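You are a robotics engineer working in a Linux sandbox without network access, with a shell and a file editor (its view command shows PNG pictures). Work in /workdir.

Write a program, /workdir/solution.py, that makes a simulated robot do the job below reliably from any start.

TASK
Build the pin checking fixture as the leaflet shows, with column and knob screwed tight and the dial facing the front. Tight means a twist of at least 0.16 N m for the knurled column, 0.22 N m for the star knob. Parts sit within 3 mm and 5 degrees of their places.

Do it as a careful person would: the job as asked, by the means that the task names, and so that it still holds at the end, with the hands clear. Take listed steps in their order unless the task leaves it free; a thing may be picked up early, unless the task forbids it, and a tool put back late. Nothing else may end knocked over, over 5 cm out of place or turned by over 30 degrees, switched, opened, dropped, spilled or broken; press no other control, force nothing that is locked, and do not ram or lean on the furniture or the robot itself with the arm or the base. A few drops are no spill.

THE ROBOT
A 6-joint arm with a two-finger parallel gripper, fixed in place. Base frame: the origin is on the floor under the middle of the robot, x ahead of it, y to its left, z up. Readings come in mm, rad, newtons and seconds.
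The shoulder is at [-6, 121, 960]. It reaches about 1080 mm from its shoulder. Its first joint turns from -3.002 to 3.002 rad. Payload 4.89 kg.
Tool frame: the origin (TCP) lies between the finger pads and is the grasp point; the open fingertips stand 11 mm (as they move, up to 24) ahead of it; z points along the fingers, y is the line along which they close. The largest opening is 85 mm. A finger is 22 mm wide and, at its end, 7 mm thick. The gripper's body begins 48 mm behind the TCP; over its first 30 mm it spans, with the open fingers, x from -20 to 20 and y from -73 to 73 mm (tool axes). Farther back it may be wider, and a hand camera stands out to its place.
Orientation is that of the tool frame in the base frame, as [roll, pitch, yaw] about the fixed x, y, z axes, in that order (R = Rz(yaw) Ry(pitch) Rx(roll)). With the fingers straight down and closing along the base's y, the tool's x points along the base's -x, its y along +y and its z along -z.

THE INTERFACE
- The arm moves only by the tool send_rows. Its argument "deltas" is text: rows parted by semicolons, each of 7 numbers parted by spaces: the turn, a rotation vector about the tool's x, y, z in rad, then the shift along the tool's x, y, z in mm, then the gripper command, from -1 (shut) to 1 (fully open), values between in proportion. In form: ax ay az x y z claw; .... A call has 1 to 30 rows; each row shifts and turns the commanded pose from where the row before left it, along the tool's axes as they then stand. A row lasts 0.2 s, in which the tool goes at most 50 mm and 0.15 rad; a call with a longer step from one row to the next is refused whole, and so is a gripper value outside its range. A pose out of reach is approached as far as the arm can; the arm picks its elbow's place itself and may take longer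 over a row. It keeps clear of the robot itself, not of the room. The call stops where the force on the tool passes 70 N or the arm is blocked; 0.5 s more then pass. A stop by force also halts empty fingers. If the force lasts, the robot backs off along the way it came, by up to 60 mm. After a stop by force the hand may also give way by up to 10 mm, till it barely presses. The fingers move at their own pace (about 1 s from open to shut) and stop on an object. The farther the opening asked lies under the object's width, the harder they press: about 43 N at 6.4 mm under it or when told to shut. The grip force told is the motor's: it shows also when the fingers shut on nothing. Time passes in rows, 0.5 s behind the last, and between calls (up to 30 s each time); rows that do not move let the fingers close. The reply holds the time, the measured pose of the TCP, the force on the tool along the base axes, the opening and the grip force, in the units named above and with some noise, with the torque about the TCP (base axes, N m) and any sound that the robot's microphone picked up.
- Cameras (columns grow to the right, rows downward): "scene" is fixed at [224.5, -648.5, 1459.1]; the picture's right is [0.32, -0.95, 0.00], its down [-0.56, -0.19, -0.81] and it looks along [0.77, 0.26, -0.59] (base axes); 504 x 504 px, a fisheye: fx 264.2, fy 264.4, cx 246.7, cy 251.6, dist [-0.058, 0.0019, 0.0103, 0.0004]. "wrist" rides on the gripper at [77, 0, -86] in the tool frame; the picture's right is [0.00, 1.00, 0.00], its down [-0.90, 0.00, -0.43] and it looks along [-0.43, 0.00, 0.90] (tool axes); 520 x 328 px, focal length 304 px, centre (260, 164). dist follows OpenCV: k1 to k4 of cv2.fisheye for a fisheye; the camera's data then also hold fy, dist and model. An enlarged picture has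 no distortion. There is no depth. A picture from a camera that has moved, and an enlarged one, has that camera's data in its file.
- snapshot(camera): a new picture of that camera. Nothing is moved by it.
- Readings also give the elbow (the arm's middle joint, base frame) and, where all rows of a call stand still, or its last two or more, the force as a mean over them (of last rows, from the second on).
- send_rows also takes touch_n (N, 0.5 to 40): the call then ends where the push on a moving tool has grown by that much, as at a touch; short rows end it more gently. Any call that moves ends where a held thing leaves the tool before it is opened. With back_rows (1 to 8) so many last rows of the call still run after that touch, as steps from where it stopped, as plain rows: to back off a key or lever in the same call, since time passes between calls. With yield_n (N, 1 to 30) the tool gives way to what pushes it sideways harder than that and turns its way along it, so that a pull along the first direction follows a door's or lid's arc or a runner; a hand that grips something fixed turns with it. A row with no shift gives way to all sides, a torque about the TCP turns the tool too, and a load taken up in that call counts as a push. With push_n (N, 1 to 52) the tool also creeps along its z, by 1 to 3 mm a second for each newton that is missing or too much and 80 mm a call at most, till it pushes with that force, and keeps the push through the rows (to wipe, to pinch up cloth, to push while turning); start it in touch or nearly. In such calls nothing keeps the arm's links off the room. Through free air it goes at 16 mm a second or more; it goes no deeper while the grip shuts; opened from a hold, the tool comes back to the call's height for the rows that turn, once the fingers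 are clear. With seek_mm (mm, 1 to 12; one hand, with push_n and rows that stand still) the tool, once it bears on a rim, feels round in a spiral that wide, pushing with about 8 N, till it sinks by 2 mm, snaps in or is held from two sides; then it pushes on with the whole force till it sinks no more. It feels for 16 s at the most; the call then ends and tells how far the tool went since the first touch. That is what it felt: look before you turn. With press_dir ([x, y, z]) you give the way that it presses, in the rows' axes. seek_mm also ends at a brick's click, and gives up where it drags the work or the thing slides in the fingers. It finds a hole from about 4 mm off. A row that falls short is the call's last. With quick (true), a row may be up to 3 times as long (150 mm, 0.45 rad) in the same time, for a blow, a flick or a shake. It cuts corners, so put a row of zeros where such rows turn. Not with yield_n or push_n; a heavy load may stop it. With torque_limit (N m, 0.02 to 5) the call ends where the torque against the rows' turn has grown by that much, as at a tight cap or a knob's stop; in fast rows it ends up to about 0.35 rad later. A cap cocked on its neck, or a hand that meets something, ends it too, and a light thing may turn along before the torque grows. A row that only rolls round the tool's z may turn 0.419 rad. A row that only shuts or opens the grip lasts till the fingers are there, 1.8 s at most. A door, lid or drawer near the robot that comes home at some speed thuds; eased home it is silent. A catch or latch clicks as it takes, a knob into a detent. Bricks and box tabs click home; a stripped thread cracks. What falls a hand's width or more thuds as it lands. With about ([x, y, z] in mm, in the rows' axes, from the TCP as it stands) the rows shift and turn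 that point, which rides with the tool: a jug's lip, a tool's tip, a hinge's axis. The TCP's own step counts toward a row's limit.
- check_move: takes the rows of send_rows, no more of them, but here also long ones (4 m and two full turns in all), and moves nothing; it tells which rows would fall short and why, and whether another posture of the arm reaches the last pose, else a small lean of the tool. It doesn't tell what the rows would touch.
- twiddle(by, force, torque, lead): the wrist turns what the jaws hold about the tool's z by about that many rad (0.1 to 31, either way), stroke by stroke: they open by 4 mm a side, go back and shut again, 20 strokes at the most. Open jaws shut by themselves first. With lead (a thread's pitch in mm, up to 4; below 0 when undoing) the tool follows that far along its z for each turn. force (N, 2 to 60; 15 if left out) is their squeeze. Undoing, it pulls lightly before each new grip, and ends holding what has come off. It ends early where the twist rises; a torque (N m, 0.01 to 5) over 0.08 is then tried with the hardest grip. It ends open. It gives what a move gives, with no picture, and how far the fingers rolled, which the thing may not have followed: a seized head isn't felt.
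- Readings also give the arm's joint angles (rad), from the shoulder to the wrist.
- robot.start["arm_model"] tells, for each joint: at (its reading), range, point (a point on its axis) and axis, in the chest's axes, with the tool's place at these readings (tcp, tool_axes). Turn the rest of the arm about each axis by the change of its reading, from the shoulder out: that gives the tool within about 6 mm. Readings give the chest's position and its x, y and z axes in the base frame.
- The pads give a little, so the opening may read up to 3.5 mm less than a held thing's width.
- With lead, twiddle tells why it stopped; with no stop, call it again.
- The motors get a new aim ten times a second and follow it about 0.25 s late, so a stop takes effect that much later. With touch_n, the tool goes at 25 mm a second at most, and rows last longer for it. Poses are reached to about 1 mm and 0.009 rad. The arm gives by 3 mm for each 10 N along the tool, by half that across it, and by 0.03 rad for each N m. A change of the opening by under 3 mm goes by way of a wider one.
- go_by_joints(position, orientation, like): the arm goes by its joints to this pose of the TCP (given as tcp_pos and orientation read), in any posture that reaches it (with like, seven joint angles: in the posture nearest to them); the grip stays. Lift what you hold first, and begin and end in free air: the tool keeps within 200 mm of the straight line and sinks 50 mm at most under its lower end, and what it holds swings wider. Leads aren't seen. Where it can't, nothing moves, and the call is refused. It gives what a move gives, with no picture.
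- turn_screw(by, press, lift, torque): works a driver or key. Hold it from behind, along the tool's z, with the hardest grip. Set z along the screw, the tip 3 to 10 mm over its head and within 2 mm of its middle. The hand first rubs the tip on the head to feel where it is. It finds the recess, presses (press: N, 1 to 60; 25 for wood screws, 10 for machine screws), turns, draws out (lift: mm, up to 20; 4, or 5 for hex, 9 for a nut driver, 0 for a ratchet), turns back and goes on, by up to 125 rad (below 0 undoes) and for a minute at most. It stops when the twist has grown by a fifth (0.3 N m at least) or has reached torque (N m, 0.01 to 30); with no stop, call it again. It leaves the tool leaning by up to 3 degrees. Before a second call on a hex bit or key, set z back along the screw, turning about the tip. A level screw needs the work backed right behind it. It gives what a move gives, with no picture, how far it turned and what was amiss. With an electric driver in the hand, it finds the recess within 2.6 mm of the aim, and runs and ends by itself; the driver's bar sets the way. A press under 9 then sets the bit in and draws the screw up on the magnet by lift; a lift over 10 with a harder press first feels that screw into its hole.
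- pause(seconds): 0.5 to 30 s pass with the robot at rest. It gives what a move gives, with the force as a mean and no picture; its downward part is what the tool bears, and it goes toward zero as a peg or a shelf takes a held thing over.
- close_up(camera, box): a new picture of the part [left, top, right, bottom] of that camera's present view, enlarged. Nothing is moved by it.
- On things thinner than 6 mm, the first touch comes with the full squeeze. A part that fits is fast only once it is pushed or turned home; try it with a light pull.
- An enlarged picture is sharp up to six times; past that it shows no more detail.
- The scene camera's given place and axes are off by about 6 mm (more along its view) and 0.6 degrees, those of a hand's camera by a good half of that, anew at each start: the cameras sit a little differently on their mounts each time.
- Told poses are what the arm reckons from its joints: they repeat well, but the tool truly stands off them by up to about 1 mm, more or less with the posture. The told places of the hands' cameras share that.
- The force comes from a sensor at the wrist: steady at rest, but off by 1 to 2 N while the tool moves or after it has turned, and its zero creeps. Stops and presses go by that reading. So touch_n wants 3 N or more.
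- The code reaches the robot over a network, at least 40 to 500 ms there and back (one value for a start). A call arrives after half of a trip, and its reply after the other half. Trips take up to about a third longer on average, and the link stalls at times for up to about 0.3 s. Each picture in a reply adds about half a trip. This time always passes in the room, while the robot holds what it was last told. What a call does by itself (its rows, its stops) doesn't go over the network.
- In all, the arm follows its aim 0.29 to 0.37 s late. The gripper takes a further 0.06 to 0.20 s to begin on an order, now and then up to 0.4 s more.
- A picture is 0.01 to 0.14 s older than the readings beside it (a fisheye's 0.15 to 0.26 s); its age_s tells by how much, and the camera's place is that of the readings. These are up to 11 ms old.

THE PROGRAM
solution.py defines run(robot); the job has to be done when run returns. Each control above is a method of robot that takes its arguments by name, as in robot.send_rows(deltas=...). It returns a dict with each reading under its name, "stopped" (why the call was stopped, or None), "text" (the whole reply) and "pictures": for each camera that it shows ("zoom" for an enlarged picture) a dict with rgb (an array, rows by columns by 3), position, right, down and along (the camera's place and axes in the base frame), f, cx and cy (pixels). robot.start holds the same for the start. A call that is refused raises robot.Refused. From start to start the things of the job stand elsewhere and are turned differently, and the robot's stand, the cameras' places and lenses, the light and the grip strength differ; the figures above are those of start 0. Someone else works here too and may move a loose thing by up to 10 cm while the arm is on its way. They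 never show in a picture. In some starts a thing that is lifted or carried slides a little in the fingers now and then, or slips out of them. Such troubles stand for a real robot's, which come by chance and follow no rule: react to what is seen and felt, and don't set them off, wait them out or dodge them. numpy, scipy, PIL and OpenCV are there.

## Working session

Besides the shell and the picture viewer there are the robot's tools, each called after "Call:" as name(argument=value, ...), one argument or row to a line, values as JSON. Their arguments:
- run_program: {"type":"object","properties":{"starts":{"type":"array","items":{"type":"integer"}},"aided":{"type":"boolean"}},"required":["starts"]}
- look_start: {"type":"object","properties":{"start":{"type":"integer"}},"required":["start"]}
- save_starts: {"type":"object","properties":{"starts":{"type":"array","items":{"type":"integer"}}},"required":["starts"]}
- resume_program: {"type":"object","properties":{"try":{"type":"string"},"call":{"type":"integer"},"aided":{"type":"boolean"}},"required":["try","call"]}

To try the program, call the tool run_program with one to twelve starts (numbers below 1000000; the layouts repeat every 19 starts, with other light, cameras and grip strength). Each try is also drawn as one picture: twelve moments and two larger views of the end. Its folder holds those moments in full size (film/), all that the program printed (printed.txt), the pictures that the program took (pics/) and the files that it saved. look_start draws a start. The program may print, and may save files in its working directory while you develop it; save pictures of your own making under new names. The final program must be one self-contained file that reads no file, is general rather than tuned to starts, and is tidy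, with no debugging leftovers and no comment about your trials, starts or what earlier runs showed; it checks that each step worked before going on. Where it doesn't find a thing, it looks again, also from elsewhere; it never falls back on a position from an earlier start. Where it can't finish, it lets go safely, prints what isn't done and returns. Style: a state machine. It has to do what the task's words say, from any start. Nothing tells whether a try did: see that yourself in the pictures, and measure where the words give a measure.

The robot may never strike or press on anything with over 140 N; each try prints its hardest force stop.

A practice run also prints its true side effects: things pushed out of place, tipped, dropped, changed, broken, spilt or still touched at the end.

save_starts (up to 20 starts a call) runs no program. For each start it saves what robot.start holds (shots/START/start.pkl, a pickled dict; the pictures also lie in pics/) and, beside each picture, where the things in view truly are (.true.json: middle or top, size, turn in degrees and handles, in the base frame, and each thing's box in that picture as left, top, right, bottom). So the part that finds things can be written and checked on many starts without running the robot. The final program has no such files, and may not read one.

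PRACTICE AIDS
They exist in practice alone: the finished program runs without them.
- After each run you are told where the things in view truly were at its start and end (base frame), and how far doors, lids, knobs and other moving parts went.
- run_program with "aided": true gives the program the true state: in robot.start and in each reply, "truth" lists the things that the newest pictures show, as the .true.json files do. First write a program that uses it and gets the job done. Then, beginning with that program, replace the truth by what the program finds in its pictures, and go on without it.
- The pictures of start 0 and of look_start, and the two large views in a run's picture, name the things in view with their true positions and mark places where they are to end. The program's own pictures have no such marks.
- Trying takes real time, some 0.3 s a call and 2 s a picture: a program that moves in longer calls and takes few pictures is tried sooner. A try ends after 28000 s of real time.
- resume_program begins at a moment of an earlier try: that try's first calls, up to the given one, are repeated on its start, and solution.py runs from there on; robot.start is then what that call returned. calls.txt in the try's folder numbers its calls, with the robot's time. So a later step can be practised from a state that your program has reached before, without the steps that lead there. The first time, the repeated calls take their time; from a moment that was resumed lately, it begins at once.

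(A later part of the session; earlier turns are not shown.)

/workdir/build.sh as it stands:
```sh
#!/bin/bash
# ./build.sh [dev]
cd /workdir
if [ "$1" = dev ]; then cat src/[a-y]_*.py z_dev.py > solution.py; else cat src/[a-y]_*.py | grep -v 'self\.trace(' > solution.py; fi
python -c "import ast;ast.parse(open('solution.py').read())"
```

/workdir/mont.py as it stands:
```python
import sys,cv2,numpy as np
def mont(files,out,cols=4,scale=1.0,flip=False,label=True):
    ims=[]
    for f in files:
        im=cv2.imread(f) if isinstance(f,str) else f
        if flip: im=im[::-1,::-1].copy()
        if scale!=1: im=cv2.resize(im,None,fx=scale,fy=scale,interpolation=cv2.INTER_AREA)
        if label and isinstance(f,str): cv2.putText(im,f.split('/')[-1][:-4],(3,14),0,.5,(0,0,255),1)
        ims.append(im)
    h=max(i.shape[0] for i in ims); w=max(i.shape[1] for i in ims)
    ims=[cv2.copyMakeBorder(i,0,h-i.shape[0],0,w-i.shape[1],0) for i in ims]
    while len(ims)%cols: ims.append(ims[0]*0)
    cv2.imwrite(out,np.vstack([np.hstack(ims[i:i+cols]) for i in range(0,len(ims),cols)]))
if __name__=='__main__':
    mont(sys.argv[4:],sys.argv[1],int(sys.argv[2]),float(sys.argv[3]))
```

```bash
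cd /workdir && sed -n 270,530p src/g_job.py
```

```text
        for point, angles in looks:
            views = []
            for angle in angles:
                self.face(None, 330, bearing_of(point) + angle, point)
                views.append(self.picture())
            world.refresh(views, thing)
            if thing.pose is None and thing is self.part and world.base.pose is not None:
                best = best_of(best, world.discover(thing, views, np.array(point), 230))
                self.trace('lead', round(best.support, 2), best.pose is not None and best.pose[:3, 3])
            if thing.pose is not None or best.support > 0.7:
                break
        if thing.pose is None and best.support > 0.45:
            thing.pose = best.pose
        if thing.pose is None:
            if thing is self.part.carrier and thing is not world.base:
                self.part.carrier = self.part.place = None
            raise Trouble(f'the {thing.name} is not found')
        return self.examine if thing is self.part and world.base.pose is not None else self.choose

    def examine(self):
        """Finds out from three sides, close up, how the part lies."""
        world, part, views = self.world, self.part, []
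        point, reach = part.middle, part.kind.shape.radius + 22
        for angle in (-2.1, 0, 2.1):
            self.face(part, 175 + reach, bearing_of(point) + angle)
            views.append(self.picture(self.camera.box_round(point + box(reach, reach, -reach, reach), self.arm.pose)))
        found = world.discover(part, views, point, reach)
        self.trace('examine', round(found.support, 2), found.pose)
        if found.support < 0.56:
            part.dismiss()
            raise Trouble('it is not where it was seen')
        part.put(found.pose, world.base if world.sits_well(part, found.pose) and not part.kind.torque else None)
        part.examined = True
        return self.choose

    def locate(self):
        """Sees where the part is now, and what is round it."""
        part = self.part
        self.face(part, 330, bearing_of(part.middle))
        self.world.refresh([self.picture()], part.carrier or part)
        return self.prepare if part.pose is not None and self.world.base.pose is not None else self.choose

    def prepare(self):
        """Plans to fit the part; or first to move it to a better place, or to move a part that is in its way."""
        world, part, planner = self.world, self.part, self.planner
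        near = world.neighbours(part)
        for gap, other in near:
            if gap < 3 and not other.examined:
                self.part = other
                return self.examine
        in_the_way = [other for gap, other in near if gap < 3 and other.middle[2] > part.middle[2] + 5
                      and apply(other.pose, other.kind.shape.points)[:, 2].min() > BENCH + 5]
        self.plan = None if in_the_way else planner.plan_fitting(part) or planner.plan_moving(part)
        for other in in_the_way or [other for _, other in near]:
            if not self.plan:
                self.part, self.plan = other, planner.plan_moving(other)
        if self.plan:
            return self.aim
        self.part = part
        if not part.examined:
            return self.examine
        if world.engaged(part):
            part.put(part.pose, world.base)
            self.amiss.add(part)
        else:
            part.dismiss()
        raise Trouble('there is no way to grip it')

    def aim(self):
        """Measures the part closely from two sides, ending over it."""
        part, shape = self.part, self.part.kind.shape
        over = backed_off(part.pose @ self.plan.hold, shape, part.pose)
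        self.face(part, 190 + shape.radius, heading(over @ DOWN) + math.copysign(QUARTER, Posture(over).roll))
        views = [self.close_up(part)]
        self.travel(over)
        views.append(self.close_up(part))
        found = self.world.fit(part, views, level(4, 10, 1.5))
        self.trace('aim', found)
        clear = all(match(shape, found.pose, [view], self.world.bodies(part), level(1.2, 0, 1.2)).support > 0.45
                    for view in views)
        if not part.examined and not (clear and found.support > 0.7):
            return self.examine
        if not clear:
            part.dismiss()
            raise Trouble('it is not where it was seen')
        has_fallen_flat = part.kind is KINDS['arm'] and part.last_seen is not None and found.pose[2, 2] > 0.99
        if has_fallen_flat and self.flips < 2 and shows_underside(found.pose, views, self.world.bodies(part)):
            print(f'{part.name}: it lies upside down')
            self.flips += 1
            found.pose = found.pose @ shape.spun(y=math.pi)
        as_planned = angle_apart(part.pose, found.pose) < 15 * DEGREE
        part.pose = found.pose
        return self.grip if as_planned else self.prepare

    def grip(self):
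        arm, part, plan = self.arm, self.part, self.plan
        tool = part.pose @ plan.hold
        arm.set_opening(plan.opening, 2)
        arm.glide(backed_off(tool, part.kind.shape, part.pose) @ shift(z=25))
        stopped = arm.glide(tool, 3, touch_n=7)
        if arm.miss(tool) > 4:
            self.planner.shunned.append(tool)
            raise Trouble(f'the hand met something on the way in ({stopped})')
        arm.set_opening(0, 2)
        self.trace('grip', tool)
        if not plan.width - 5 < arm.width < plan.width + 2.5:
            self.planner.shunned.append(tool)
            raise Trouble(f'the fingers shut to {arm.width:.0f} mm, not to {plan.width:.0f} mm')
        offset = inverse(arm.pose @ self.pads) @ tool @ self.pads
        squared = shift(offset[0, 3], 0, offset[2, 3]) @ turn(y=turn_vector(offset)[1])
        part.put(arm.pose @ self.pads @ squared @ inverse(plan.hold @ self.pads), arm)
        found = self.fit_load(self.close_up(part), 0.3, 3, 0.5)
        self.trace('load', found)
        if found.support < 0.45:
            raise Trouble('it is not seen as it should lie in the fingers')
        seen = shift(x=(inverse(arm.pose) @ found.pose - part.place)[0, 3]) @ part.place
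        part.place = blend(part.place, seen, 0.5)
        return self.lift

    def lift(self):
        """Lifts the part clear; or, if it is in its place already and only sits amiss, goes on to set it right."""
        arm, part, plan = self.arm, self.part, self.plan
        engaged = self.world.engaged(part)
        if engaged and plan.fitting:
            return self.screw if part.kind.torque else self.seat
        arm.move_by((0, 0, 26 + engaged * part.kind.entry), 4)
        self.check_hold()
        return self.carry if plan.fitting else self.set_down

    def carry(self):
        """Brings the part over its seat, checking on the way where the base is and how the part is held."""
        entry = self.part.kind.entry
        lowest = apply(self.world.base.pose @ self.plan.goal, self.part.kind.shape.points)[:, 2].min()
        high = shift(z=max(entry + 30, BENCH + 135 - lowest)) @ self.target()
        self.travel(self.planner.within_reach(Posture(high).polar))
        self.sight_base([self.picture()], level(4, 2, 0.3), 0.2)
        self.arm.glide(shift(z=entry + 16) @ self.target(), 10)
        if not self.sight_load():
            raise Trouble('it is not seen as it should lie in the fingers')
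        self.sight_base([self.picture()], level(1.2, 0.6, 0.3), 0.5)
        return self.screw if self.part.kind.torque else self.seat

    def seat(self):
        """Sets the part into its seat; once more if it has only given way in the fingers."""
        self.insert(3)
        if self.height_to_go() < 3 and self.sight_load() and self.height_to_go() > 3.5:
            return self.seat
        return self.release

    def screw(self):
        """Sets the part on its thread and runs it down till the twist begins to rise."""
        arm, part = self.arm, self.part
        if self.load and self.height_to_go() > part.kind.entry - 3:
            self.insert(part.kind.entry - 3)
        part.put(self.world.base.pose @ self.plan.goal)
        self.plan.hold, self.plan.width, _ = (usual for usual, *_ in holds(part.kind))
        self.square_up(11)
        for _ in range(4):
            stopped = arm.note(self.robot.twiddle(by=31, lead=PITCH, force=20, torque=0.07))['stopped']
            self.trace('twiddle', self.world.base.pose @ self.plan.goal @ self.plan.hold)
            arm.opening = arm.width
            self.check_hold()
            self.square_up(5)
            if stopped:
                break
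        return self.tighten

    def tighten(self):
        """Turns the part on in small steps, reading the twist at rest after each. The column gets more than
        the knob, so that it stands when the knob is tightened."""
        arm, (asked, aim) = self.arm, self.part.kind.torque
        arm.glide(arm.pose @ turn(z=-round(Posture(arm.pose).roll / LOBE) * LOBE))
        slack, twists, twist = arm.twist, [0.0, 0.0], 0.0
        arm.set_opening(0, 2)
        self.check_hold()
        while twist < aim and len(twists) < 32:
            arm.follow([arm.pose @ turn(z=3 * LEAST_TURN * row) for row in (1, 2)], 2)
            twists.append(arm.twist - slack)
            twist = max(twist, np.mean(twists[-3:]))
            self.trace('twist', round(twists[-1], 2))
        print(f'{self.part.name}: twisted with {twist:.2f} N m')
        if twist < asked + 0.04:
            raise Trouble('it is not tight yet')
        return self.release

    def release(self):
        world, part = self.world, self.part
        self.planner.shunned.clear()
        self.let_go()
        part.put(shift(*world.play(part) - part.kind.drop * UP) @ world.base.pose @ self.plan.goal, world.base)
        return self.verify

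    def set_down(self):
        arm = self.arm
        self.travel(shift(z=60) @ self.target())
        self.sight_load()
        arm.glide(shift(z=8) @ self.target(), 4, touch_n=7)
        arm.move_by((0, 0, -self.height_to_go() - 12), 0.8, touch_n=4)
        self.trace('set down', self.target())
        self.part.put(self.plan.goal if self.holding else self.part.pose)
        self.let_go()
        return self.choose

    def verify(self):
        """Checks that the part sits in its seat; after the knob, also that the arm hasn't turned with it."""
        self.check_fit(*[self.world.named['gauge arm']] * (self.part.kind is KINDS['knob']), self.part)
        return self.choose

    def inspect(self):
        """Checks from three sides that the fitted parts, as far as they show, have stayed where they were."""
        world, views = self.world, []
        for angle in (-1.9, 0, 1.9):
            self.face(None, 260, bearing_of(world.base.middle) + angle, world.base.middle + 45 * UP)
            views.append(self.close_up(world.base, *world.riders(world.base)))
        self.sight_base(views, level(3, 2, 1))
        for part in world.riders(world.base):
            unmoved = match(*part.body, views, world.bodies(part), (0.7, 0.7, 0.7, 0.01, 0.01, 0.01))
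            self.trace('inspect', unmoved, part)
            if unmoved.support < 0.6 and unmoved.seen > 0.35 and part not in self.amiss:
                self.check_fit(part)
        self.shaken = False
        return self.finish if len(world.riders(world.base)) == len(world.parts) else self.choose

    def recover(self):
        """Gets the hand free and empty, so that the step can be begun anew."""
        arm, part = self.arm, self.part
        if self.load and not self.holding:
            part.lose()
            self.shaken = True
        if self.load:
            arm.move_by((0, 0, max(BENCH + 190 - arm.height, 0)), 4, touch_n=20)
            self.plan = self.planner.plan_putting_away(part, self.plan.width) or self.plan
            return self.finish if self.plan.fitting else self.set_down
        arm.set_opening(max(arm.opening, arm.width + 7), 2)
        if arm.height < BENCH + 190:
            arm.glide(arm.pose @ shift(z=-60), 5, touch_n=20)
        arm.set_opening(OPEN)
        return self.choose if self.calibrated else self.survey

    def finish(self):
        """Leaves the hand empty and clear, and tells what is left undone."""
        arm, world = self.arm, self.world
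        left = [part.name for part in world.parts if part.carrier is not world.base or part in self.amiss]
        print('Not done: ' + ', '.join(left) if left else 'The fixture is built.')
        if self.load and self.holding:
            for spot in world.free_spots(self.part)[:1]:
                self.travel(shift(*(spot - arm.pose[:3, 3]) * [1, 1, 0]) @ arm.pose)
            arm.move_by((0, 0, BENCH - arm.height), 2, touch_n=5)
            self.let_go()
        self.travel(self.planner.within_reach(Posture(shift(z=max(BENCH + 300 - arm.height, 0)) @ arm.pose).polar))
        return None


def run(robot):
    Job(robot).run()
```

```bash
cd /workdir && sleep 500; cat /tmp/tl0.txt
```

```text
026_start0 g1.00 dtint [ 0. -0.] area 1.00 clutter 0.076 13s 
026_start1 g1.00 dtint [-0. -0.] area 0.98 clutter 0.051 12s 
026_start2 g1.00 dtint [-0.   -0.01] area 1.01 clutter 0.040 13s 
026_start4 g1.00 dtint [ 0. -0.] area 1.02 clutter 0.081 14s 
026_start5 g1.00 dtint [-0. -0.] area 0.99 clutter 0.046 14s 
026_start7 g1.00 dtint [-0. -0.] area 1.02 clutter 0.046 10s 
027_start10 g1.00 dtint [-0.   -0.01] area 1.01 clutter 0.043 31s 
027_start11 g1.00 dtint [-0. -0.] area 0.98 clutter 0.041 24s 
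027_start12 g1.00 dtint [0. 0.] area 1.00 clutter 0.101 29s 
027_start13 g1.00 dtint [0. 0.] area 1.01 clutter 0.085 23s 
027_start14 g1.00 dtint [-0. -0.] area 1.00 clutter 0.047 12s 
027_start15 g1.00 dtint [ 0. -0.] area 1.00 clutter 0.097 18s 
027_start16 g1.00 dtint [-0.   -0.01] area 0.99 clutter 0.038 30s 
027_start17 g1.00 dtint [0. 0.] area 0.99 clutter 0.093 10s 
027_start18 g1.00 dtint [0. 0.] area 0.99 clutter 0.092 10s 
027_start26 g1.00 dtint [-0. -0.] area 1.01 clutter 0.047 19s dial gauge:WRONG
027_start8 g1.00 dtint [-0.  0.] area 0.99 clutter 0.101 12s 
027_start9 g1.00 dtint [0. 0.] area 0.99 clutter 0.085 14s 
028_start38 g1.00 dtint [ 0. -0.] area 1.01 clutter 0.061 28s 
028_start39 g1.00 dtint [0. 0.] area 1.00 clutter 0.061 36s 
028_start40 g1.00 dtint [-0.   -0.01] area 1.00 clutter 0.040 23s 
028_start41 g1.00 dtint [0. 0.] area 1.00 clutter 0.093 16s 
028_start42 g1.00 dtint [ 0. -0.] area 1.02 clutter 0.074 28s 
028_start43 g1.00 dtint [-0. -0.] area 0.99 clutter 0.042 13s 
028_start44 g1.00 dtint [-0. -0.] area 0.99 clutter 0.106 28s 
028_start45 g1.00 dtint [-0. -0.] area 1.00 clutter 0.042 14s 
028_start49 g1.00 dtint [-0.   -0.01] area 1.00 clutter 0.039 23s 
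028_start50 g1.00 dtint [0. 0.] area 1.01 clutter 0.093 19s 
028_start51 g1.00 dtint [0. 0.] area 0.99 clutter 0.079 15s 
028_start52 g1.00 dtint [-0.   -0.01] area 1.00 clutter 0.044 24s 
029_start57 g1.00 dtint [ 0. -0.] area 0.99 clutter 0.060 15s 
029_start58 g1.00 dtint [ 0. -0.] area 1.00 clutter 0.054 37s 
029_start59 g1.00 dtint [-0.   -0.01] area 0.98 clutter 0.039 12s 
029_start60 g1.00 dtint [ 0. -0.] area 1.01 clutter 0.095 20s 
029_start62 g1.00 dtint [-0. -0.] area 1.00 clutter 0.045 27s left vee block:WRONG
029_start64 g1.00 dtint [-0. -0.] area 1.01 clutter 0.047 30s 
029_start66 g1.00 dtint [0. 0.] area 0.99 clutter 0.080 30s end stop:none
029_start71 g1.00 dtint [-0. -0.] area 1.01 clutter 0.046 11s brass bush:WRONG
029_start72 g1.00 dtint [ 0. -0.] area 0.99 clutter 0.099 27s 
029_start73 g1.00 dtint [-0.   -0.01] area 1.01 clutter 0.039 33s 
029_start74 g1.00 dtint [0. 0.] area 1.02 clutter 0.106 16s brass bush:none
029_start75 g1.00 dtint [0. 0.] area 1.01 clutter 0.082 25s 
032_start77 g1.00 dtint [-0. -0.] area 1.01 clutter 0.057 30s 
032_start78 g1.00 dtint [-0.   -0.01] area 1.01 clutter 0.038 12s 
032_start79 g1.00 dtint [ 0. -0.] area 1.02 clutter 0.096 12s 
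032_start80 g1.00 dtint [ 0. -0.] area 1.01 clutter 0.082 34s 
032_start81 g1.00 dtint [-0. -0.] area 1.00 clutter 0.046 11s 
032_start82 g1.00 dtint [0. 0.] area 1.00 clutter 0.108 26s 
032_start83 g1.00 dtint [-0. -0.] area 1.01 clutter 0.046 20s dial gauge:WRONG
```

```bash
cd /workdir && sleep 280; tail -n +50 /tmp/tl0.txt; cat rec.py
```

```text
032_start84 g1.00 dtint [0. 0.] area 1.00 clutter 0.097 20s 
032_start85 g1.00 dtint [0.   0.01] area 0.98 clutter 0.080 29s 
032_start86 g1.00 dtint [-0.   -0.01] area 1.02 clutter 0.042 17s 
032_start87 g1.00 dtint [-0.   -0.01] area 1.01 clutter 0.033 32s 
032_start90 g1.00 dtint [-0.01 -0.03] area 1.01 clutter 0.046 12s 
033_start103 g1.00 dtint [ 0. -0.] area 0.98 clutter 0.096 34s 
033_start104 g1.00 dtint [0.   0.01] area 0.99 clutter 0.081 18s 
033_start109 g1.00 dtint [-0. -0.] area 1.01 clutter 0.046 23s 
033_start88 g1.00 dtint [0. 0.] area 1.00 clutter 0.101 31s thick washer:WRONG
033_start89 g1.00 dtint [0. 0.] area 1.00 clutter 0.086 13s left vee block:WRONG
033_start91 g1.00 dtint [-0. -0.] area 1.01 clutter 0.093 18s 
033_start92 g1.00 dtint [-0.   -0.01] area 1.00 clutter 0.039 26s 
033_start93 g1.00 dtint [0. 0.] area 1.01 clutter 0.097 21s 
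033_start94 g1.00 dtint [0. 0.] area 0.98 clutter 0.096 15s 
033_start95 g1.00 dtint [ 0. -0.] area 0.99 clutter 0.053 12s 
033_start98 g1.00 dtint [ 0. -0.] area 1.00 clutter 0.086 13s 
033_start99 g1.00 dtint [ 0. -0.] area 0.99 clutter 0.087 29s 
036_start110 g1.00 dtint [ 0. -0.] area 0.99 clutter 0.099 33s 
036_start111 g1.00 dtint [-0.   -0.01] area 1.00 clutter 0.041 31s 
036_start112 g1.00 dtint [0. 0.] area 1.03 clutter 0.090 12s 
036_start113 g1.00 dtint [0. 0.] area 1.00 clutter 0.092 11s 
036_start114 g1.00 dtint [-0. -0.] area 0.99 clutter 0.054 11s 
036_start115 g1.00 dtint [ 0. -0.] area 0.99 clutter 0.057 25s end stop:WRONG
036_start116 g1.00 dtint [-0.   -0.01] area 1.01 clutter 0.037 21s 
036_start117 g1.00 dtint [0. 0.] area 1.01 clutter 0.088 26s 
036_start118 g1.00 dtint [ 0. -0.] area 1.01 clutter 0.086 14s 
036_start119 g1.00 dtint [0. 0.] area 1.57 clutter 0.052 9s 
036_start128 g1.00 dtint [-0. -0.] area 0.99 clutter 0.052 16s 
"""job,view = at(RUN, call): the world as of the last 'choose' before the call, and view(call)."""
from replay import *
def at(run,call):
    d='/workdir/runs/'+run; P=Player(d); L=P.all; states=pickle.load(open(d+'/states.pkl','rb'))
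    job=DevJob(P); load_state(job,states[max(k for k in states if k<=call)])
    def view(c):
        c=min(i for i in P.files if i>=c)
        j=max(i for i in range(c) if 'tcp_pos' in L[i][2]); job.arm.note(L[j][2])
        v=View(job.camera,list(P.full(c)['pictures'].values())[0],job.arm.pose,job.arm.width); v.call=c; return v
    def views(c,n): return [view(i) for i in sorted(P.files) if i>c][:n] if False else [view(i) for i in [i for i in sorted(P.files) if i>c][:n]]
    def truth(name,c,near=None):
        name=NAMES.get(name,name)
        for i in range(c,-1,-1):
            T=[t for t in L[i][2].get('truth') or [] if t['name']==name]
            if near is not None: T=[t for t in T if min([norm(np.array(t['centre'])-m) for m in near]+[99])>8]
            if T: return T[0]
    first=max([i for i,l in enumerate(L[:60]) if l[0]=='close_up' and l[1]['box']==TILES[0]][::6])
    job.world.overview=views(first-1,12)
    return job,views,truth
def tilt(pose): return math.degrees(math.acos(np.clip(pose[2,2],-1,1)))
```

```bash
cd /workdir && head -20 replay.py; cat dev.py | head -20
```

```text
"""from replay import *; job=replay('runs/014_start6', upto=call) re-runs the current code against the recorded replies."""
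from dev import *
class Stop(BaseException): pass
class Player:
    class Refused(Exception): pass
    def __init__(s,d,upto=None):
        s.d=d; s.all=pickle.load(open(d+'/log.pkl','rb')); s.upto=upto or len(s.all)-1; s.log=[s.all[0]]
        fs=sorted((f for f in glob.glob(d+'/pics/*.png') if 'scene' not in f),key=lambda f:int(os.path.basename(f).split('_')[0])); s.files=dict(zip([i for i,l in enumerate(s.all) if l[2].get('pictures')],fs)); s.start=s.full(0)
    def full(s,i):
        r=dict(s.all[i][2])
        r['pictures']={n:dict(p,rgb=cv2.imread(s.files[i])[:,:,::-1].copy()) for n,p in r.get('pictures',{}).items() if n!='scene'}
        return r
    def __getattr__(s,name):
        def call(**kw):
            i=len(s.log)
            if i>s.upto or s.all[i][0]!=name: print('STOP at',i,name); raise Stop
            s.log.append(s.all[i])
            if 'refused' in s.all[i][2]: raise s.Refused(s.all[i][2]['refused'])
            return s.full(i)
        return call
import glob,pickle,time,sys,os
for f in sorted(glob.glob('/workdir/src/[a-y]_*.py'))+['/workdir/z_dev.py']: exec(compile(open(f).read(),f,'exec'))
from mont import mont
cv2.setNumThreads(1)
np.set_printoptions(precision=2,suppress=True,linewidth=170)
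def sv(s): return pickle.load(open(f'/workdir/runs/{"007" if s<10 else "008"}_start{s}/survey.pkl','rb'))
def draw(v,bodies,im=None,col=(0,255,0),others=()):
    im=v.image[:,:,::-1].astype(np.uint8).copy() if im is None else im
    for e in edges_of(bodies,[v],list(others),0):
        for a in np.round(v.project(e.points)).astype(int): im[a[1],a[0]]=col
    return im
def old_survey(s):
    pics=sv(s)
    def tool(p): T=shift(*p['tcp']); T[:3,:3]=p['R']; return T
    cam=Camera(pics[0],tool(pics[0])); views=[View(cam,p,tool(p),85) for p in pics]; cam.learn_tint(views)
    return views,list({(t['name'],tuple(t['centre'])):t for p in pics for t in p['truth']}.values())
```

```bash
cd /workdir && sed -i "s#glob.glob('/workdir/src/\[a-y\]_\*.py')#glob.glob('/workdir/'+os.environ.get('SRC','src')+'/[a-y]_*.py')#" dev.py && head -3 dev.py && SRC=src_033 OMP_NUM_THREADS=1 python t_light.py 0 26 62 66 71 74 83
```

```text
import glob,pickle,time,sys,os
for f in sorted(glob.glob('/workdir/'+os.environ.get('SRC','src')+'/[a-y]_*.py'))+['/workdir/z_dev.py']: exec(compile(open(f).read(),f,'exec'))
from mont import mont
027_start26 g1.00 dtint [0. 0.] area 1.01 clutter 0.048 16s dial gauge:WRONG
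029_start62 g1.00 dtint [0. 0.] area 1.00 clutter 0.045 24s left vee block:WRONG
029_start66 g1.00 dtint [0. 0.] area 0.99 clutter 0.080 24s end stop:none
029_start71 g1.00 dtint [0. 0.] area 1.01 clutter 0.046 9s brass bush:WRONG
029_start74 g1.00 dtint [0. 0.] area 1.02 clutter 0.104 13s brass bush:none
032_start83 g1.00 dtint [0. 0.] area 1.01 clutter 0.046 17s dial gauge:WRONG
```

```bash
cd /workdir && rm -rf src_036b && cp -r src src_036b && ./build.sh dev && cat resume.py && cat z_dev.py && OMP_NUM_THREADS=1 python resume.py 036_start116 345 && tail -3 solution.py | cut -c1-200
```

```text
"""python resume.py RUN CALL [experiment.py]: builds the dev solution with the state of RUN at its last 'choose' at or before CALL."""
import sys,os,pickle,base64,zlib,subprocess
d='/workdir/runs/'+sys.argv[1]; call=int(sys.argv[2])
states=pickle.load(open(d+'/states.pkl','rb'))
c=max(k for k in states if k<=call); print('resume at call',c)
subprocess.run(['/workdir/build.sh','dev'])
with open('/workdir/solution.py','a') as f:
    f.write('\n\nimport base64, zlib\nRESUME = pickle.loads(zlib.decompress(base64.b64decode(%r)))\n'%base64.b64encode(zlib.compress(pickle.dumps(states[c]))))
    if len(sys.argv)>3: f.write(open(sys.argv[3]).read()+'\nEXPERIMENT = experiment\n')


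# ---------------------------------------------------------------- development only
import pickle, time, traceback
np.set_printoptions(precision=2, suppress=True, linewidth=200)


class Recorder:
    def __init__(self, robot):
        self._robot, self.start, self.Refused = robot, robot.start, robot.Refused
        self.log = [('start', {}, self._lean(robot.start))]

    def _lean(self, reply):
        return {k: ({n: {a: b for a, b in p.items() if a != 'rgb'} for n, p in v.items()} if k == 'pictures' else v)
                for k, v in reply.items()}

    def __getattr__(self, name):
        def call(**kw):
            try:
                reply = getattr(self._robot, name)(**kw)
            except self.Refused as e:
                self.log.append((name, kw, {'refused': str(e)}))
                raise
            self.log.append((name, kw, self._lean(reply)))
            return reply
        return call


NAMES = {'base': 'fixture base', 'block': 'parts block', 'cradle': 'pin cradle', 'left vee block': 'vee block', 'right vee block': 'vee block'}


def brief(pose):
    return np.r_[pose[:3, 3], turn_vector(pose) / DEGREE]


def truth_pose(thing, t):
    rest = thing.kind.rests[0]
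    pts = apply(rest, thing.kind.shape.points)
    yaw = t['yaw'] * DEGREE
    return shift(*t['centre']) @ turn(z=yaw) @ shift(*-(pts.min(0) + pts.max(0)) / 2) @ rest


PATIENCE = 20
STATES = 'survey calibrate choose hunt examine locate prepare aim grip lift carry seat screw tighten release set_down verify inspect recover finish'.split()


def dump_state(job):
    w = job.world
    names = {id(t): t.name for t in w.things}
    return dict(things={t.name: (names.get(id(t.carrier)), t.place, (t.last_seen, getattr(t, 'last_rest', None)), list(t.false_leads)) for t in w.things},
                maps=(np.packbits(w.bare), np.packbits(w.on_bench), np.packbits(w.clutter), w.border), shaken=job.shaken,
                camera=(job.camera.correction, job.camera.bench_tint, job.camera.mount, job.camera.plain.focal, job.camera.plain.centre, job.camera.plain.size))


def load_state(job, state):
    w = job.world
    named = {t.name: t for t in w.things}
    for name, (carrier, place, last_seen, leads) in state['things'].items():
        t = named[name]
        t.carrier, t.place, (t.last_seen, t.last_rest), t.false_leads = named.get(carrier), place, last_seen, leads
    w.bare, w.on_bench, w.clutter = (np.unpackbits(m)[:w.bare.size].reshape(w.bare.shape).astype(bool) for m in state['maps'][:3])
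    w.border, job.shaken, job.calibrated = state['maps'][3], state['shaken'], True
    c = job.camera
    c.correction, c.bench_tint, c.mount, c.plain.focal, c.plain.centre, c.plain.size = state['camera']


RESUME = None
DROPS = 0
EXPERIMENT = None


class DevJob(Job):
    def __init__(self, robot):
        if RESUME:
            robot.start = dict(robot.pause(seconds=0.5), pictures=robot.snapshot(camera='wrist')['pictures'])
        super().__init__(robot)
        self.states = {}
        if RESUME:
            load_state(self, RESUME)
            self.survey = (lambda: EXPERIMENT(self)) if EXPERIMENT else (lambda: self.choose)
        for name in STATES:
            self.wrap(name, getattr(self, name))
        self.dice = np.random.default_rng(int(robot.start['pictures']['wrist']['rgb'].sum()))
        self.to_drop = [self.world.parts[k] for k in self.dice.permutation(12)[:DROPS]] if isinstance(DROPS, int) else [self.world.named[n] for n in DROPS]

    def travel(self, goal):
        if self.load in self.to_drop and self.plan.fitting:
            self.to_drop.remove(self.load)
            route = self.planner.route(self.arm.pose, goal, self.arm.opening, self.load)
            k = self.dice.integers(0, len(route) - 1)
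            if k:
                self.arm.follow(route[:k], 0)
            self.arm.opening = min(OPEN, self.arm.width + 12)
            self.arm.follow(route[k:k + 3], 1)
            self.arm.set_opening(0, 2)
            print('INJECTED DROP', self.load.name, 'row', k, 'of', len(route), self.arm.pose[:3, 3].round(), 'base', self.world.base.middle.round())
            raise Trouble('dropped')
        super().travel(goal)

    def wrap(self, name, state):
        def wrapped():
            return self.enter(state)
        wrapped.__name__ = name
        setattr(self, name, wrapped)

    def enter(self, state):
        print('>>', state.__name__, self.part.name if self.part else '', 'call', len(self.robot.log) - 1, 't=%.0f' % self.arm.reply['time'])
        if state.__name__ == 'choose':
            self.states[len(self.robot.log) - 1] = dump_state(self)
        if state.__name__ == 'release':
            self.at_release = self.arm.pose, self.part.place if self.load else None
        result = state()
        if state.__name__ == 'verify' and self.at_release[1] is not None and self.part.pose is not None:
            tool, place = self.at_release
            true = inverse(tool) @ self.part.pose
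            print('   IN-HAND error (tool frame)', true[:3, 3] - place[:3, 3], 'tilt %.1f' % (angle_between(true[:3, 2], place[:3, 2]) / DEGREE))
        if state.__name__ == 'calibrate':
            self.use_truth()
        if state.__name__ == 'prepare' and self.plan:
            p = self.plan
            print('   plan', self.part.name, 'FIT' if p.fitting else 'MOVE', 'w', p.width, 'open', p.opening, 'lean pick %.0f' % (lean_of(self.part.pose @ p.hold) / DEGREE),
                  'tips', apply(p.hold, [0, 0, finger_reach(p.width)]).round(1), 'goal', brief(p.goal).round(0))
        return result

    def use_truth(self):
        truth = {(t['name'], tuple(t['centre'])): t for _, _, r in self.robot.log for t in r.get('truth') or []}
        truth = list(truth.values())
        for thing in self.world.things if truth else ():
            if thing.carrier:
                continue
            if thing is self.world.leaflet:
                print('   leaflet', None if thing.pose is None else brief(thing.pose)[[0, 1, 5]], [t['centre'] for t in truth if t['name'] == 'leaflet'][:1])
                continue
            c = [t for t in truth if t['name'] == NAMES.get(thing.name, thing.name)]
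            if not c:
                print('   no truth for', thing.name)
                continue
            t = min(c, key=lambda t: norm(thing.middle - t['centre'])) if thing.pose is not None else c[0]
            truth.remove(t)
            if thing.pose is None or norm(thing.middle - t['centre']) > 6:
                print('   WRONG', thing.name, None if thing.pose is None else thing.middle, t['centre'])

    def trace(self, what, *more):
        arm, out = self.arm, []
        for m in more:
            if isinstance(m, Match):
                part = next((t for t in more if isinstance(t, Thing)), self.part)
                old = self.world.base.pose if what == 'base' else part.pose
                frame = arm.pose if what == 'load' else self.world.base.pose if what in ('verify', 'inspect') else np.eye(4)
                d = np.r_[frame[:3, :3].T @ (m.pose[:3, 3] - old[:3, 3]), frame[:3, :3].T @ turn_vector(m.pose @ inverse(old)) / DEGREE]
                out.append('s=%.2f seen=%.2f ' % (m.support, m.seen) + (str(brief(m.pose)[[0, 1, 2, 5]]) if what == 'base' else str(d)))
            elif what == 'examine' and isinstance(m, np.ndarray):
                mid = apply(m, self.part.kind.shape.middle)
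                out.append('%s tilt %.0f' % (mid.round(), math.degrees(math.acos(np.clip(m[2, 2], -1, 1)))))
                T = [t for _, _, r in self.robot.log for t in r.get('truth') or [] if t['name'] == NAMES.get(self.part.name, self.part.name)][-2:]
                if T:
                    t = min(T, key=lambda t: norm(mid - t['centre']))
                    out.append('TRUE d=%.1f tilt %d' % (norm(mid - t['centre']), t['tilt']))
            elif isinstance(m, np.ndarray) and m.ndim == 2:
                out.append('off %s F %s w %.1f %s' % (np.r_[arm.pose[:3, 3] - m[:3, 3], turn_vector(arm.pose @ inverse(m)) / DEGREE],
                                                   np.array(arm.reply.get('mean force', arm.reply['wrist_force'])), arm.width, (arm.reply['stopped'] or '').split('; the comm')[0].replace('the force on the tool changed by as much as was asked', 'touch')))
                extra = [l for l in arm.reply['text'].split('\n') if ':' not in l or l.split(':')[0] not in arm.reply]
                out.append(' '.join(extra)[:300] if what == 'twiddle' else '')
            else:
                out.append(m.name if isinstance(m, Thing) else str(m))
        if what == 'calibration':
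            out.append(str(brief(self.camera.correction)))
        print('  ', what, *out)


def run(robot):
    import sys
    robot = Recorder(robot)
    job = DevJob(robot)
    out, sys.stdout = sys.stdout, open('trace.txt', 'w')
    try:
        job.run()
    except Exception:
        print(traceback.format_exc())
    finally:
        pickle.dump(robot.log, open('log.pkl', 'wb'))
        pickle.dump(job.states, open('states.pkl', 'wb'))
        sys.stdout.close()
        sys.stdout = out
resume at call 345

import base64, zlib
RESUME = pickle.loads(zlib.decompress(base64.b64decode(b'eJztnQlcE8cexzcEiIgSEA8qYlbrQfHCowVUmAVsoVWx9a5HMUA4lDMkCkJlUZFD6oGpVmvVClorzxNT6wGbqq33fdRqfcbjiag00XpECNk3mzsQWKk+P892f58P7O7kuzP/+e3M7Aybz4L
```

Call:
resume_program(
  try="036_start116",
  call=345,
  aided=true,
)

```text
start 116: the program ran to its end; ended at 1249 s after 183 calls; force stops 0; side effects: none; picture: runs/038_start116/film.png
truly, at the start (base frame, mm): fixture base middle [831.0, 247.0, 759.0], turned -5.0 degrees; vee block middle [687.0, 332.0, 753.0], turned -173.0 degrees; vee block middle [832.0, 422.0, 753.0], turned 158.0 degrees; end stop middle [609.0, 235.0, 764.0], turned -89.0 degrees; guide rod middle [815.0, 93.0, 788.0], turned -67.0 degrees; height sleeve middle [752.0, 415.0, 750.0], turned 24.0 degrees; gauge arm middle [712.0, 181.0, 747.0], turned 9.0 degrees; thick washer middle [899.0, 530.0, 744.0], turned -124.0 degrees; brass bush middle [690.0, 28.0, 751.0], turned 62.0 degrees; dial gauge middle [587.0, -22.0, 750.0], turned -13.0 degrees; knurled column middle [698.0, 461.0, 783.0], turned -49.0 degrees; star knob middle [739.0, 556.0, 752.0], turned -82.0 degrees; blue lead middle [636.0, -295.0, 743.0];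 blue plug middle [775.0, -227.0, 747.0], turned -90.0 degrees
truly, at the end (base frame, mm): fixture base middle [831.0, 247.0, 759.0], turned -5.0 degrees; vee block middle [811.0, 211.0, 771.0], turned 175.0 degrees; vee block middle [845.0, 208.0, 771.0], turned -5.0 degrees; reference pin middle [829.0, 209.0, 785.0], turned 85.0 degrees; end stop middle [796.0, 212.0, 776.0], turned -100.0 degrees; guide rod middle [835.0, 299.0, 790.0], turned 56.0 degrees; height sleeve middle [833.0, 267.0, 804.0], turned -163.0 degrees; gauge arm middle [832.0, 254.0, 821.0], turned -5.0 degrees; thick washer middle [833.0, 267.0, 833.0], turned -13.0 degrees; brass bush middle [828.0, 209.0, 826.0], turned 117.0 degrees; dial gauge middle [828.0, 209.0, 848.0], turned -5.0 degrees; knurled column middle [833.0, 267.0, 808.0], turned -54.0 degrees; star knob middle [833.0, 267.0, 850.0], turned -152.0 degrees; leaflet middle [1086.0, 264.0, 873.0], turned -90.0 degrees; parts block middle [847.0, 19.0, 767.0], turned -67.0 degrees
```

```bash
cd /workdir && ./build.sh dev && tail -3 solution.py
```

```text
        pickle.dump(job.states, open('states.pkl', 'wb'))
        sys.stdout.close()
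        sys.stdout = out
```

Call:
run_program(
  starts=[119,1076,1266,1095,1152,1000,1019,1304],
  aided=true,
)

```text
start 119: the program ran to its end; ended at 1130 s after 455 calls; force stops 0; side effects: none; picture: runs/039_start119/film.png
truly, at the start (base frame, mm): fixture base middle [751.0, 122.0, 759.0], turned -105.0 degrees; vee block middle [577.0, 343.0, 753.0], turned -173.0 degrees; reference pin middle [596.0, 453.0, 763.0], turned 1.0 degrees; end stop middle [775.0, -312.0, 764.0], turned 164.0 degrees; guide rod middle [777.0, -94.0, 788.0], turned -88.0 degrees; height sleeve middle [600.0, 239.0, 750.0], turned -168.0 degrees; gauge arm middle [573.0, -180.0, 747.0], turned 157.0 degrees; thick washer middle [624.0, 22.0, 744.0], turned 139.0 degrees; brass bush middle [843.0, -145.0, 751.0], turned 167.0 degrees; dial gauge middle [528.0, -37.0, 750.0], turned -136.0 degrees; knurled column middle [679.0, 356.0, 783.0], turned 111.0 degrees; star knob middle [715.0, 424.0, 752.0], turned -165.0 degrees; parts block middle [780.0, -174.0, 767.0], turned -88.0 degrees
truly, at the end (base frame, mm): fixture base middle [751.0, 122.0, 759.0], turned -105.0 degrees; vee block middle [710.0, 115.0, 771.0], turned 75.0 degrees; reference pin middle [714.0, 131.0, 785.0], turned 165.0 degrees; end stop middle [723.0, 163.0, 776.0], turned 58.0 degrees; guide rod middle [801.0, 109.0, 790.0], turned -106.0 degrees; height sleeve middle [770.0, 117.0, 804.0], turned 147.0 degrees; gauge arm middle [757.0, 120.0, 821.0], turned -105.0 degrees; thick washer middle [770.0, 117.0, 833.0], turned -121.0 degrees; brass bush middle [714.0, 132.0, 826.0], turned -118.0 degrees; dial gauge middle [714.0, 132.0, 848.0], turned -105.0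 degrees; knurled column middle [770.0, 117.0, 808.0], turned 7.0 degrees; star knob middle [770.0, 117.0, 850.0], turned 51.0 degrees; leaflet middle [994.0, 13.0, 873.0], turned -94.0 degrees; parts block middle [780.0, -174.0, 767.0], turned -88.0 degrees

start 1076: the program ran to its end; ended at 1161 s after 484 calls; force stops 0; side effects: none; picture: runs/039_start1076/film.png
truly, at the start (base frame, mm): fixture base middle [539.0, 235.0, 759.0], turned -17.0 degrees; vee block middle [420.0, 486.0, 753.0], turned -8.0 degrees; vee block middle [607.0, 490.0, 753.0], turned -161.0 degrees; reference pin middle [534.0, 500.0, 763.0], turned -28.0 degrees; end stop middle [669.0, 41.0, 764.0], turned 158.0 degrees; guide rod middle [622.0, -34.0, 788.0], turned -66.0 degrees; height sleeve middle [419.0, 321.0, 750.0], turned -179.0 degrees; gauge arm middle [523.0, -18.0, 747.0], turned -180.0 degrees; thick washer middle [557.0, 107.0, 744.0], turned 10.0 degrees; brass bush middle [711.0, 95.0, 751.0], turned 162.0 degrees; dial gauge middle [477.0, -170.0, 750.0], turned -93.0 degrees; knurled column middle [612.0, 389.0, 783.0], turned 104.0 degrees; star knob middle [795.0, 378.0, 752.0], turned 170.0 degrees; pin cradle middle [534.0, 500.0, 750.0], turned -118.0 degrees; leaflet middle [901.0, 127.0, 873.0], turned -90.0 degrees; parts block middle [654.0, -107.0, 767.0], turned -66.0 degrees
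truly, at the end (base frame, mm): fixture base middle [539.0, 235.0, 759.0], turned -17.0 degrees; vee block middle [544.0, 194.0, 771.0], turned 163.0 degrees; vee block middle [512.0, 203.0, 771.0], turned 163.0 degrees; reference pin middle [528.0, 199.0, 785.0], turned 73.0 degrees; end stop middle [497.0, 208.0, 776.0], turned 84.0 degrees; guide rod middle [555.0, 285.0, 790.0], turned -68.0 degrees; height sleeve middle [545.0, 254.0, 804.0], turned -163.0 degrees; gauge arm middle [541.0, 241.0, 821.0], turned -17.0 degrees; thick washer middle [545.0, 254.0, 833.0], turned 74.0 degrees; dial gauge middle [528.0, 198.0, 848.0], turned -17.0 degrees; knurled column middle [545.0, 254.0, 808.0], turned 89.0 degrees; star knob middle [545.0, 254.0, 850.0], turned 80.0 degrees; leaflet middle [901.0, 127.0, 873.0], turned -90.0 degrees; pin cradle middle [534.0, 500.0, 750.0], turned -117.0 degrees; parts block middle [654.0, -107.0, 767.0], turned -66.0 degrees

start 1266: the program ran to its end; ended at 1454 s after 640 calls; force stops 0; side effects: none; picture: runs/039_start1266/film.png
truly, at the start (base frame, mm): fixture base middle [539.0, 235.0, 759.0], turned -17.0 degrees; vee block middle [420.0, 487.0, 753.0], turned -8.0 degrees; vee block middle [607.0, 490.0, 753.0], turned -161.0 degrees; reference pin middle [534.0, 500.0, 763.0], turned -28.0 degrees; end stop middle [669.0, 41.0, 764.0], turned 159.0 degrees; guide rod middle [622.0, -33.0, 788.0], turned -66.0 degrees; height sleeve middle [419.0, 321.0, 750.0], turned -179.0 degrees; gauge arm middle [523.0, -18.0, 747.0], turned -180.0 degrees; thick washer middle [557.0, 107.0, 744.0], turned 10.0 degrees; brass bush middle [711.0, 95.0, 751.0], turned 162.0 degrees; dial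 gauge middle [477.0, -170.0, 750.0], turned -93.0 degrees; knurled column middle [612.0, 389.0, 783.0], turned 104.0 degrees; star knob middle [795.0, 378.0, 752.0], turned 170.0 degrees; pin cradle middle [534.0, 500.0, 750.0], turned -118.0 degrees
truly, at the end (base frame, mm): fixture base middle [539.0, 235.0, 759.0], turned -17.0 degrees; vee block middle [544.0, 194.0, 771.0], turned 163.0 degrees; vee block middle [512.0, 204.0, 771.0], turned 163.0 degrees; reference pin middle [529.0, 198.0, 785.0], turned -107.0 degrees; end stop middle [497.0, 208.0, 776.0], turned 143.0 degrees; guide rod middle [554.0, 285.0, 790.0], turned -20.0 degrees; height sleeve middle [545.0, 254.0, 804.0], turned -139.0 degrees; gauge arm middle [541.0, 241.0, 821.0], turned -17.0 degrees; thick washer middle [545.0, 254.0, 833.0], turned -6.0 degrees; brass bush middle [528.0, 199.0, 826.0], turned 146.0 degrees; dial gauge middle [528.0, 199.0, 848.0], turned -17.0 degrees; knurled column middle [545.0, 254.0, 808.0], turned 89.0 degrees; star knob middle [545.0, 254.0, 850.0], turned 140.0 degrees; leaflet middle [901.0, 127.0, 873.0], turned -90.0 degrees; pin cradle middle [533.0, 501.0, 750.0], turned -117.0 degrees; parts block middle [654.0, -106.0, 767.0], turned -66.0 degrees

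start 1095: the program ran to its end; ended at 1109 s after 451 calls; force stops 0; side effects: none; picture: runs/039_start1095/film.png
truly, at the start (base frame, mm): fixture base middle [539.0, 235.0, 759.0], turned -17.0 degrees; vee block middle [420.0, 486.0, 753.0], turned -8.0 degrees; reference pin middle [534.0, 500.0, 763.0], turned -28.0 degrees; guide rod middle [622.0, -34.0, 788.0], turned -66.0 degrees; height sleeve middle [419.0, 321.0, 750.0], turned -179.0 degrees; gauge arm middle [523.0, -18.0, 747.0], turned -180.0 degrees; dial gauge middle [477.0, -170.0, 750.0], turned -93.0 degrees; knurled column middle [612.0, 389.0, 783.0], turned 104.0 degrees; pin cradle middle [534.0, 500.0, 750.0], turned -118.0 degrees
truly, at the end (base frame, mm): fixture base middle [539.0, 235.0, 759.0], turned -17.0 degrees; vee block middle [544.0, 193.0, 771.0], turned 163.0 degrees; vee block middle [512.0, 203.0, 771.0], turned 163.0 degrees; reference pin middle [529.0, 198.0, 785.0], turned -107.0 degrees; guide rod middle [554.0, 284.0, 790.0], turned 75.0 degrees; height sleeve middle [545.0, 254.0, 804.0], turned -120.0 degrees; gauge arm middle [541.0, 241.0, 821.0], turned -17.0 degrees; thick washer middle [545.0, 254.0, 833.0], turned 55.0 degrees; dial gauge middle [528.0, 199.0, 848.0], turned -17.0 degrees; knurled column middle [545.0, 254.0, 808.0], turned 88.0 degrees; star knob middle [545.0, 254.0, 850.0], turned 78.0 degrees; leaflet middle [901.0, 127.0, 873.0], turned -90.0 degrees; pin cradle middle [534.0, 500.0, 750.0], turned -118.0 degrees; parts block middle [654.0, -107.0, 767.0], turned -66.0 degrees

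start 1152: the program ran to its end; ended at 1250 s after 467 calls; force stops 0; side effects: none; picture: runs/039_start1152/film.png
truly, at the start (base frame, mm): fixture base middle [539.0, 235.0, 759.0], turned -17.0 degrees; vee block middle [420.0, 487.0, 753.0], turned -8.0 degrees; vee block middle [607.0, 490.0, 753.0], turned -161.0 degrees; reference pin middle [534.0, 500.0, 763.0], turned -28.0 degrees; end stop middle [669.0, 41.0, 764.0], turned 159.0 degrees; guide rod middle [622.0, -33.0, 788.0], turned -66.0 degrees; height sleeve middle [419.0, 321.0, 750.0], turned -179.0 degrees; gauge arm middle [523.0, -18.0, 747.0], turned -180.0 degrees; dial gauge middle [477.0, -170.0, 750.0], turned -93.0 degrees; knurled column middle [612.0, 389.0, 783.0], turned 104.0 degrees; star knob middle [795.0, 378.0, 752.0], turned 170.0 degrees; pin cradle middle [534.0, 500.0, 750.0], turned -118.0 degrees
truly, at the end (base frame, mm): fixture base middle [539.0, 235.0, 759.0], turned -17.0 degrees; vee block middle [544.0, 194.0, 771.0], turned 163.0 degrees; vee block middle [512.0, 204.0, 771.0], turned 163.0 degrees; reference pin middle [528.0, 199.0, 785.0], turned 73.0 degrees; guide rod middle [554.0, 285.0, 790.0], turned 42.0 degrees; height sleeve middle [545.0, 254.0, 804.0], turned 120.0 degrees; gauge arm middle [541.0, 241.0, 821.0], turned -17.0 degrees; thick washer middle [545.0, 254.0, 833.0], turned 116.0 degrees; dial gauge middle [527.0, 199.0, 848.0], turned -17.0 degrees; knurled column middle [545.0, 254.0, 808.0], turned 88.0 degrees; star knob middle [545.0, 254.0, 850.0], turned 78.0 degrees; leaflet middle [901.0, 127.0, 873.0], turned -90.0 degrees; pin cradle middle [534.0, 500.0, 750.0], turned -118.0 degrees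; parts block middle [654.0, -106.0, 767.0], turned -66.0 degrees

start 1000: the program ran to its end; ended at 1056 s after 448 calls; force stops 0; side effects: none; picture: runs/039_start1000/film.png
truly, at the start (base frame, mm): fixture base middle [539.0, 235.0, 759.0], turned -17.0 degrees; vee block middle [420.0, 486.0, 753.0], turned -8.0 degrees; vee block middle [607.0, 490.0, 753.0], turned -161.0 degrees; reference pin middle [534.0, 500.0, 763.0], turned -28.0 degrees; end stop middle [669.0, 41.0, 764.0], turned 158.0 degrees; guide rod middle [622.0, -34.0, 788.0], turned -66.0 degrees; height sleeve middle [419.0, 321.0, 750.0], turned -179.0 degrees; gauge arm middle [523.0, -18.0, 747.0], turned -180.0 degrees; thick washer middle [557.0, 107.0, 744.0], turned 10.0 degrees; brass bush middle [711.0, 95.0, 751.0], turned 162.0 degrees; dial gauge middle [477.0, -170.0, 750.0], turned -93.0 degrees; knurled column middle [612.0, 389.0, 783.0], turned 104.0 degrees; star knob middle [795.0, 378.0, 752.0], turned 170.0 degrees; leaflet middle [901.0, 127.0, 873.0], turned -90.0 degrees; parts block middle [654.0, -107.0, 767.0], turned -66.0 degrees
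truly, at the end (base frame, mm): fixture base middle [539.0, 235.0, 759.0], turned -17.0 degrees; vee block middle [544.0, 194.0, 771.0], turned 163.0 degrees; vee block middle [512.0, 203.0, 771.0], turned 163.0 degrees; reference pin middle [528.0, 199.0, 785.0], turned -107.0 degrees; end stop middle [497.0, 208.0, 776.0], turned 140.0 degrees; guide rod middle [554.0, 285.0, 790.0], turned 44.0 degrees; height sleeve middle [545.0, 254.0, 804.0], turned 164.0 degrees; gauge arm middle [541.0, 241.0, 821.0], turned -17.0 degrees; thick washer middle [545.0, 254.0, 833.0], turned -8.0 degrees; dial gauge middle [528.0, 199.0, 848.0], turned -17.0 degrees; knurled column middle [545.0, 254.0, 808.0], turned 88.0 degrees; star knob middle [545.0, 254.0, 850.0], turned 78.0 degrees; leaflet middle [901.0, 127.0, 873.0], turned -90.0 degrees; pin cradle middle [533.0, 500.0, 750.0], turned -117.0 degrees; parts block middle [654.0, -107.0, 767.0], turned -66.0 degrees

start 1019: the program ran to its end; ended at 1097 s after 449 calls; force stops 0; side effects: none; picture: runs/039_start1019/film.png
truly, at the start (base frame, mm): fixture base middle [539.0, 235.0, 759.0], turned -17.0 degrees; vee block middle [607.0, 490.0, 753.0], turned -161.0 degrees; end stop middle [669.0, 41.0, 764.0], turned 159.0 degrees; guide rod middle [622.0, -33.0, 788.0], turned -66.0 degrees; height sleeve middle [419.0, 321.0, 750.0], turned -179.0 degrees; gauge arm middle [523.0, -18.0, 747.0], turned -180.0 degrees; thick washer middle [557.0, 107.0, 744.0], turned 10.0 degrees; brass bush middle [711.0, 95.0, 751.0], turned 162.0 degrees; dial gauge middle [477.0, -170.0, 750.0], turned -93.0 degrees; knurled column middle [612.0, 389.0, 783.0], turned 104.0 degrees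; star knob middle [795.0, 378.0, 752.0], turned 170.0 degrees; parts block middle [654.0, -106.0, 767.0], turned -66.0 degrees; blue plug middle [625.0, -327.0, 747.0], turned -90.0 degrees; blue lead middle [486.0, -395.0, 743.0]; blue plug middle [625.0, -463.0, 747.0], turned -90.0 degrees
truly, at the end (base frame, mm): fixture base middle [539.0, 235.0, 759.0], turned -17.0 degrees; vee block middle [544.0, 194.0, 771.0], turned 163.0 degrees; vee block middle [512.0, 204.0, 771.0], turned 163.0 degrees; reference pin middle [528.0, 199.0, 785.0], turned 73.0 degrees; end stop middle [497.0, 208.0, 776.0], turned -128.0 degrees; guide rod middle [554.0, 285.0, 790.0], turned -18.0 degrees; height sleeve middle [545.0, 254.0, 804.0], turned 166.0 degrees; gauge arm middle [541.0, 241.0, 821.0], turned -17.0 degrees; thick washer middle [545.0, 254.0, 833.0], turned 129.0 degrees; dial gauge middle [528.0, 199.0, 848.0], turned -17.0 degrees; knurled column middle [545.0, 254.0, 808.0], turned 89.0 degrees; star knob middle [545.0, 254.0, 850.0], turned 77.0 degrees; leaflet middle [901.0, 127.0, 873.0], turned -90.0 degrees; pin cradle middle [533.0, 501.0, 750.0], turned -117.0 degrees; parts block middle [654.0, -106.0, 767.0], turned -66.0 degrees

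start 1304: the program ran to its end; ended at 1111 s after 463 calls; force stops 0; side effects: none; picture: runs/039_start1304/film.png
truly, at the start (base frame, mm): fixture base middle [539.0, 235.0, 759.0], turned -17.0 degrees; vee block middle [420.0, 486.0, 753.0], turned -8.0 degrees; vee block middle [607.0, 490.0, 753.0], turned -161.0 degrees; reference pin middle [534.0, 500.0, 763.0], turned -28.0 degrees; end stop middle [669.0, 41.0, 764.0], turned 158.0 degrees; guide rod middle [622.0, -34.0, 788.0], turned -66.0 degrees; height sleeve middle [419.0, 321.0, 750.0], turned -179.0 degrees; gauge arm middle [523.0, -18.0, 747.0], turned -180.0 degrees; thick washer middle [557.0, 107.0, 744.0], turned 10.0 degrees; brass bush middle [711.0, 95.0, 751.0], turned 162.0 degrees; dial gauge middle [477.0, -170.0, 750.0], turned -93.0 degrees; knurled column middle [612.0, 389.0, 783.0], turned 104.0 degrees; star knob middle [795.0, 378.0, 752.0], turned 170.0 degrees; pin cradle middle [534.0, 500.0, 750.0], turned -118.0 degrees
truly, at the end (base frame, mm): fixture base middle [539.0, 235.0, 759.0], turned -17.0 degrees; vee block middle [544.0, 194.0, 771.0], turned 163.0 degrees; vee block middle [512.0, 203.0, 771.0], turned 163.0 degrees; reference pin middle [528.0, 199.0, 785.0], turned -107.0 degrees; end stop middle [497.0, 208.0, 776.0], turned 97.0 degrees; guide rod middle [554.0, 285.0, 790.0], turned -13.0 degrees; height sleeve middle [545.0, 254.0, 804.0], turned 165.0 degrees; gauge arm middle [541.0, 242.0, 821.0], turned -17.0 degrees; thick washer middle [545.0, 254.0, 833.0], turned 84.0 degrees; dial gauge middle [529.0, 199.0, 848.0], turned -16.0 degrees; knurled column middle [545.0, 254.0, 808.0], turned 89.0 degrees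; star knob middle [545.0, 254.0, 850.0], turned 77.0 degrees; leaflet middle [901.0, 127.0, 873.0], turned -90.0 degrees; pin cradle middle [534.0, 500.0, 750.0], turned -117.0 degrees; parts block middle [654.0, -107.0, 767.0], turned -66.0 degrees
```

```bash
cd /workdir && OMP_NUM_THREADS=1 python ev.py runs/039_start* 2>&1 | cut -c1-260
```

```text
Traceback (most recent call last):
  File "/workdir/ev.py", line 5, in <module>
    L=pickle.load(open(f'/workdir/runs/{run}/log.pkl','rb')); last={}; vees=[]
                  ~~~~^^^^^^^^^^^^^^^^^^^^^^^^^^^^^^^^^^^^^
FileNotFoundError: [Errno 2] No such file or directory: '/workdir/runs/runs/039_start1000/log.pkl'
```

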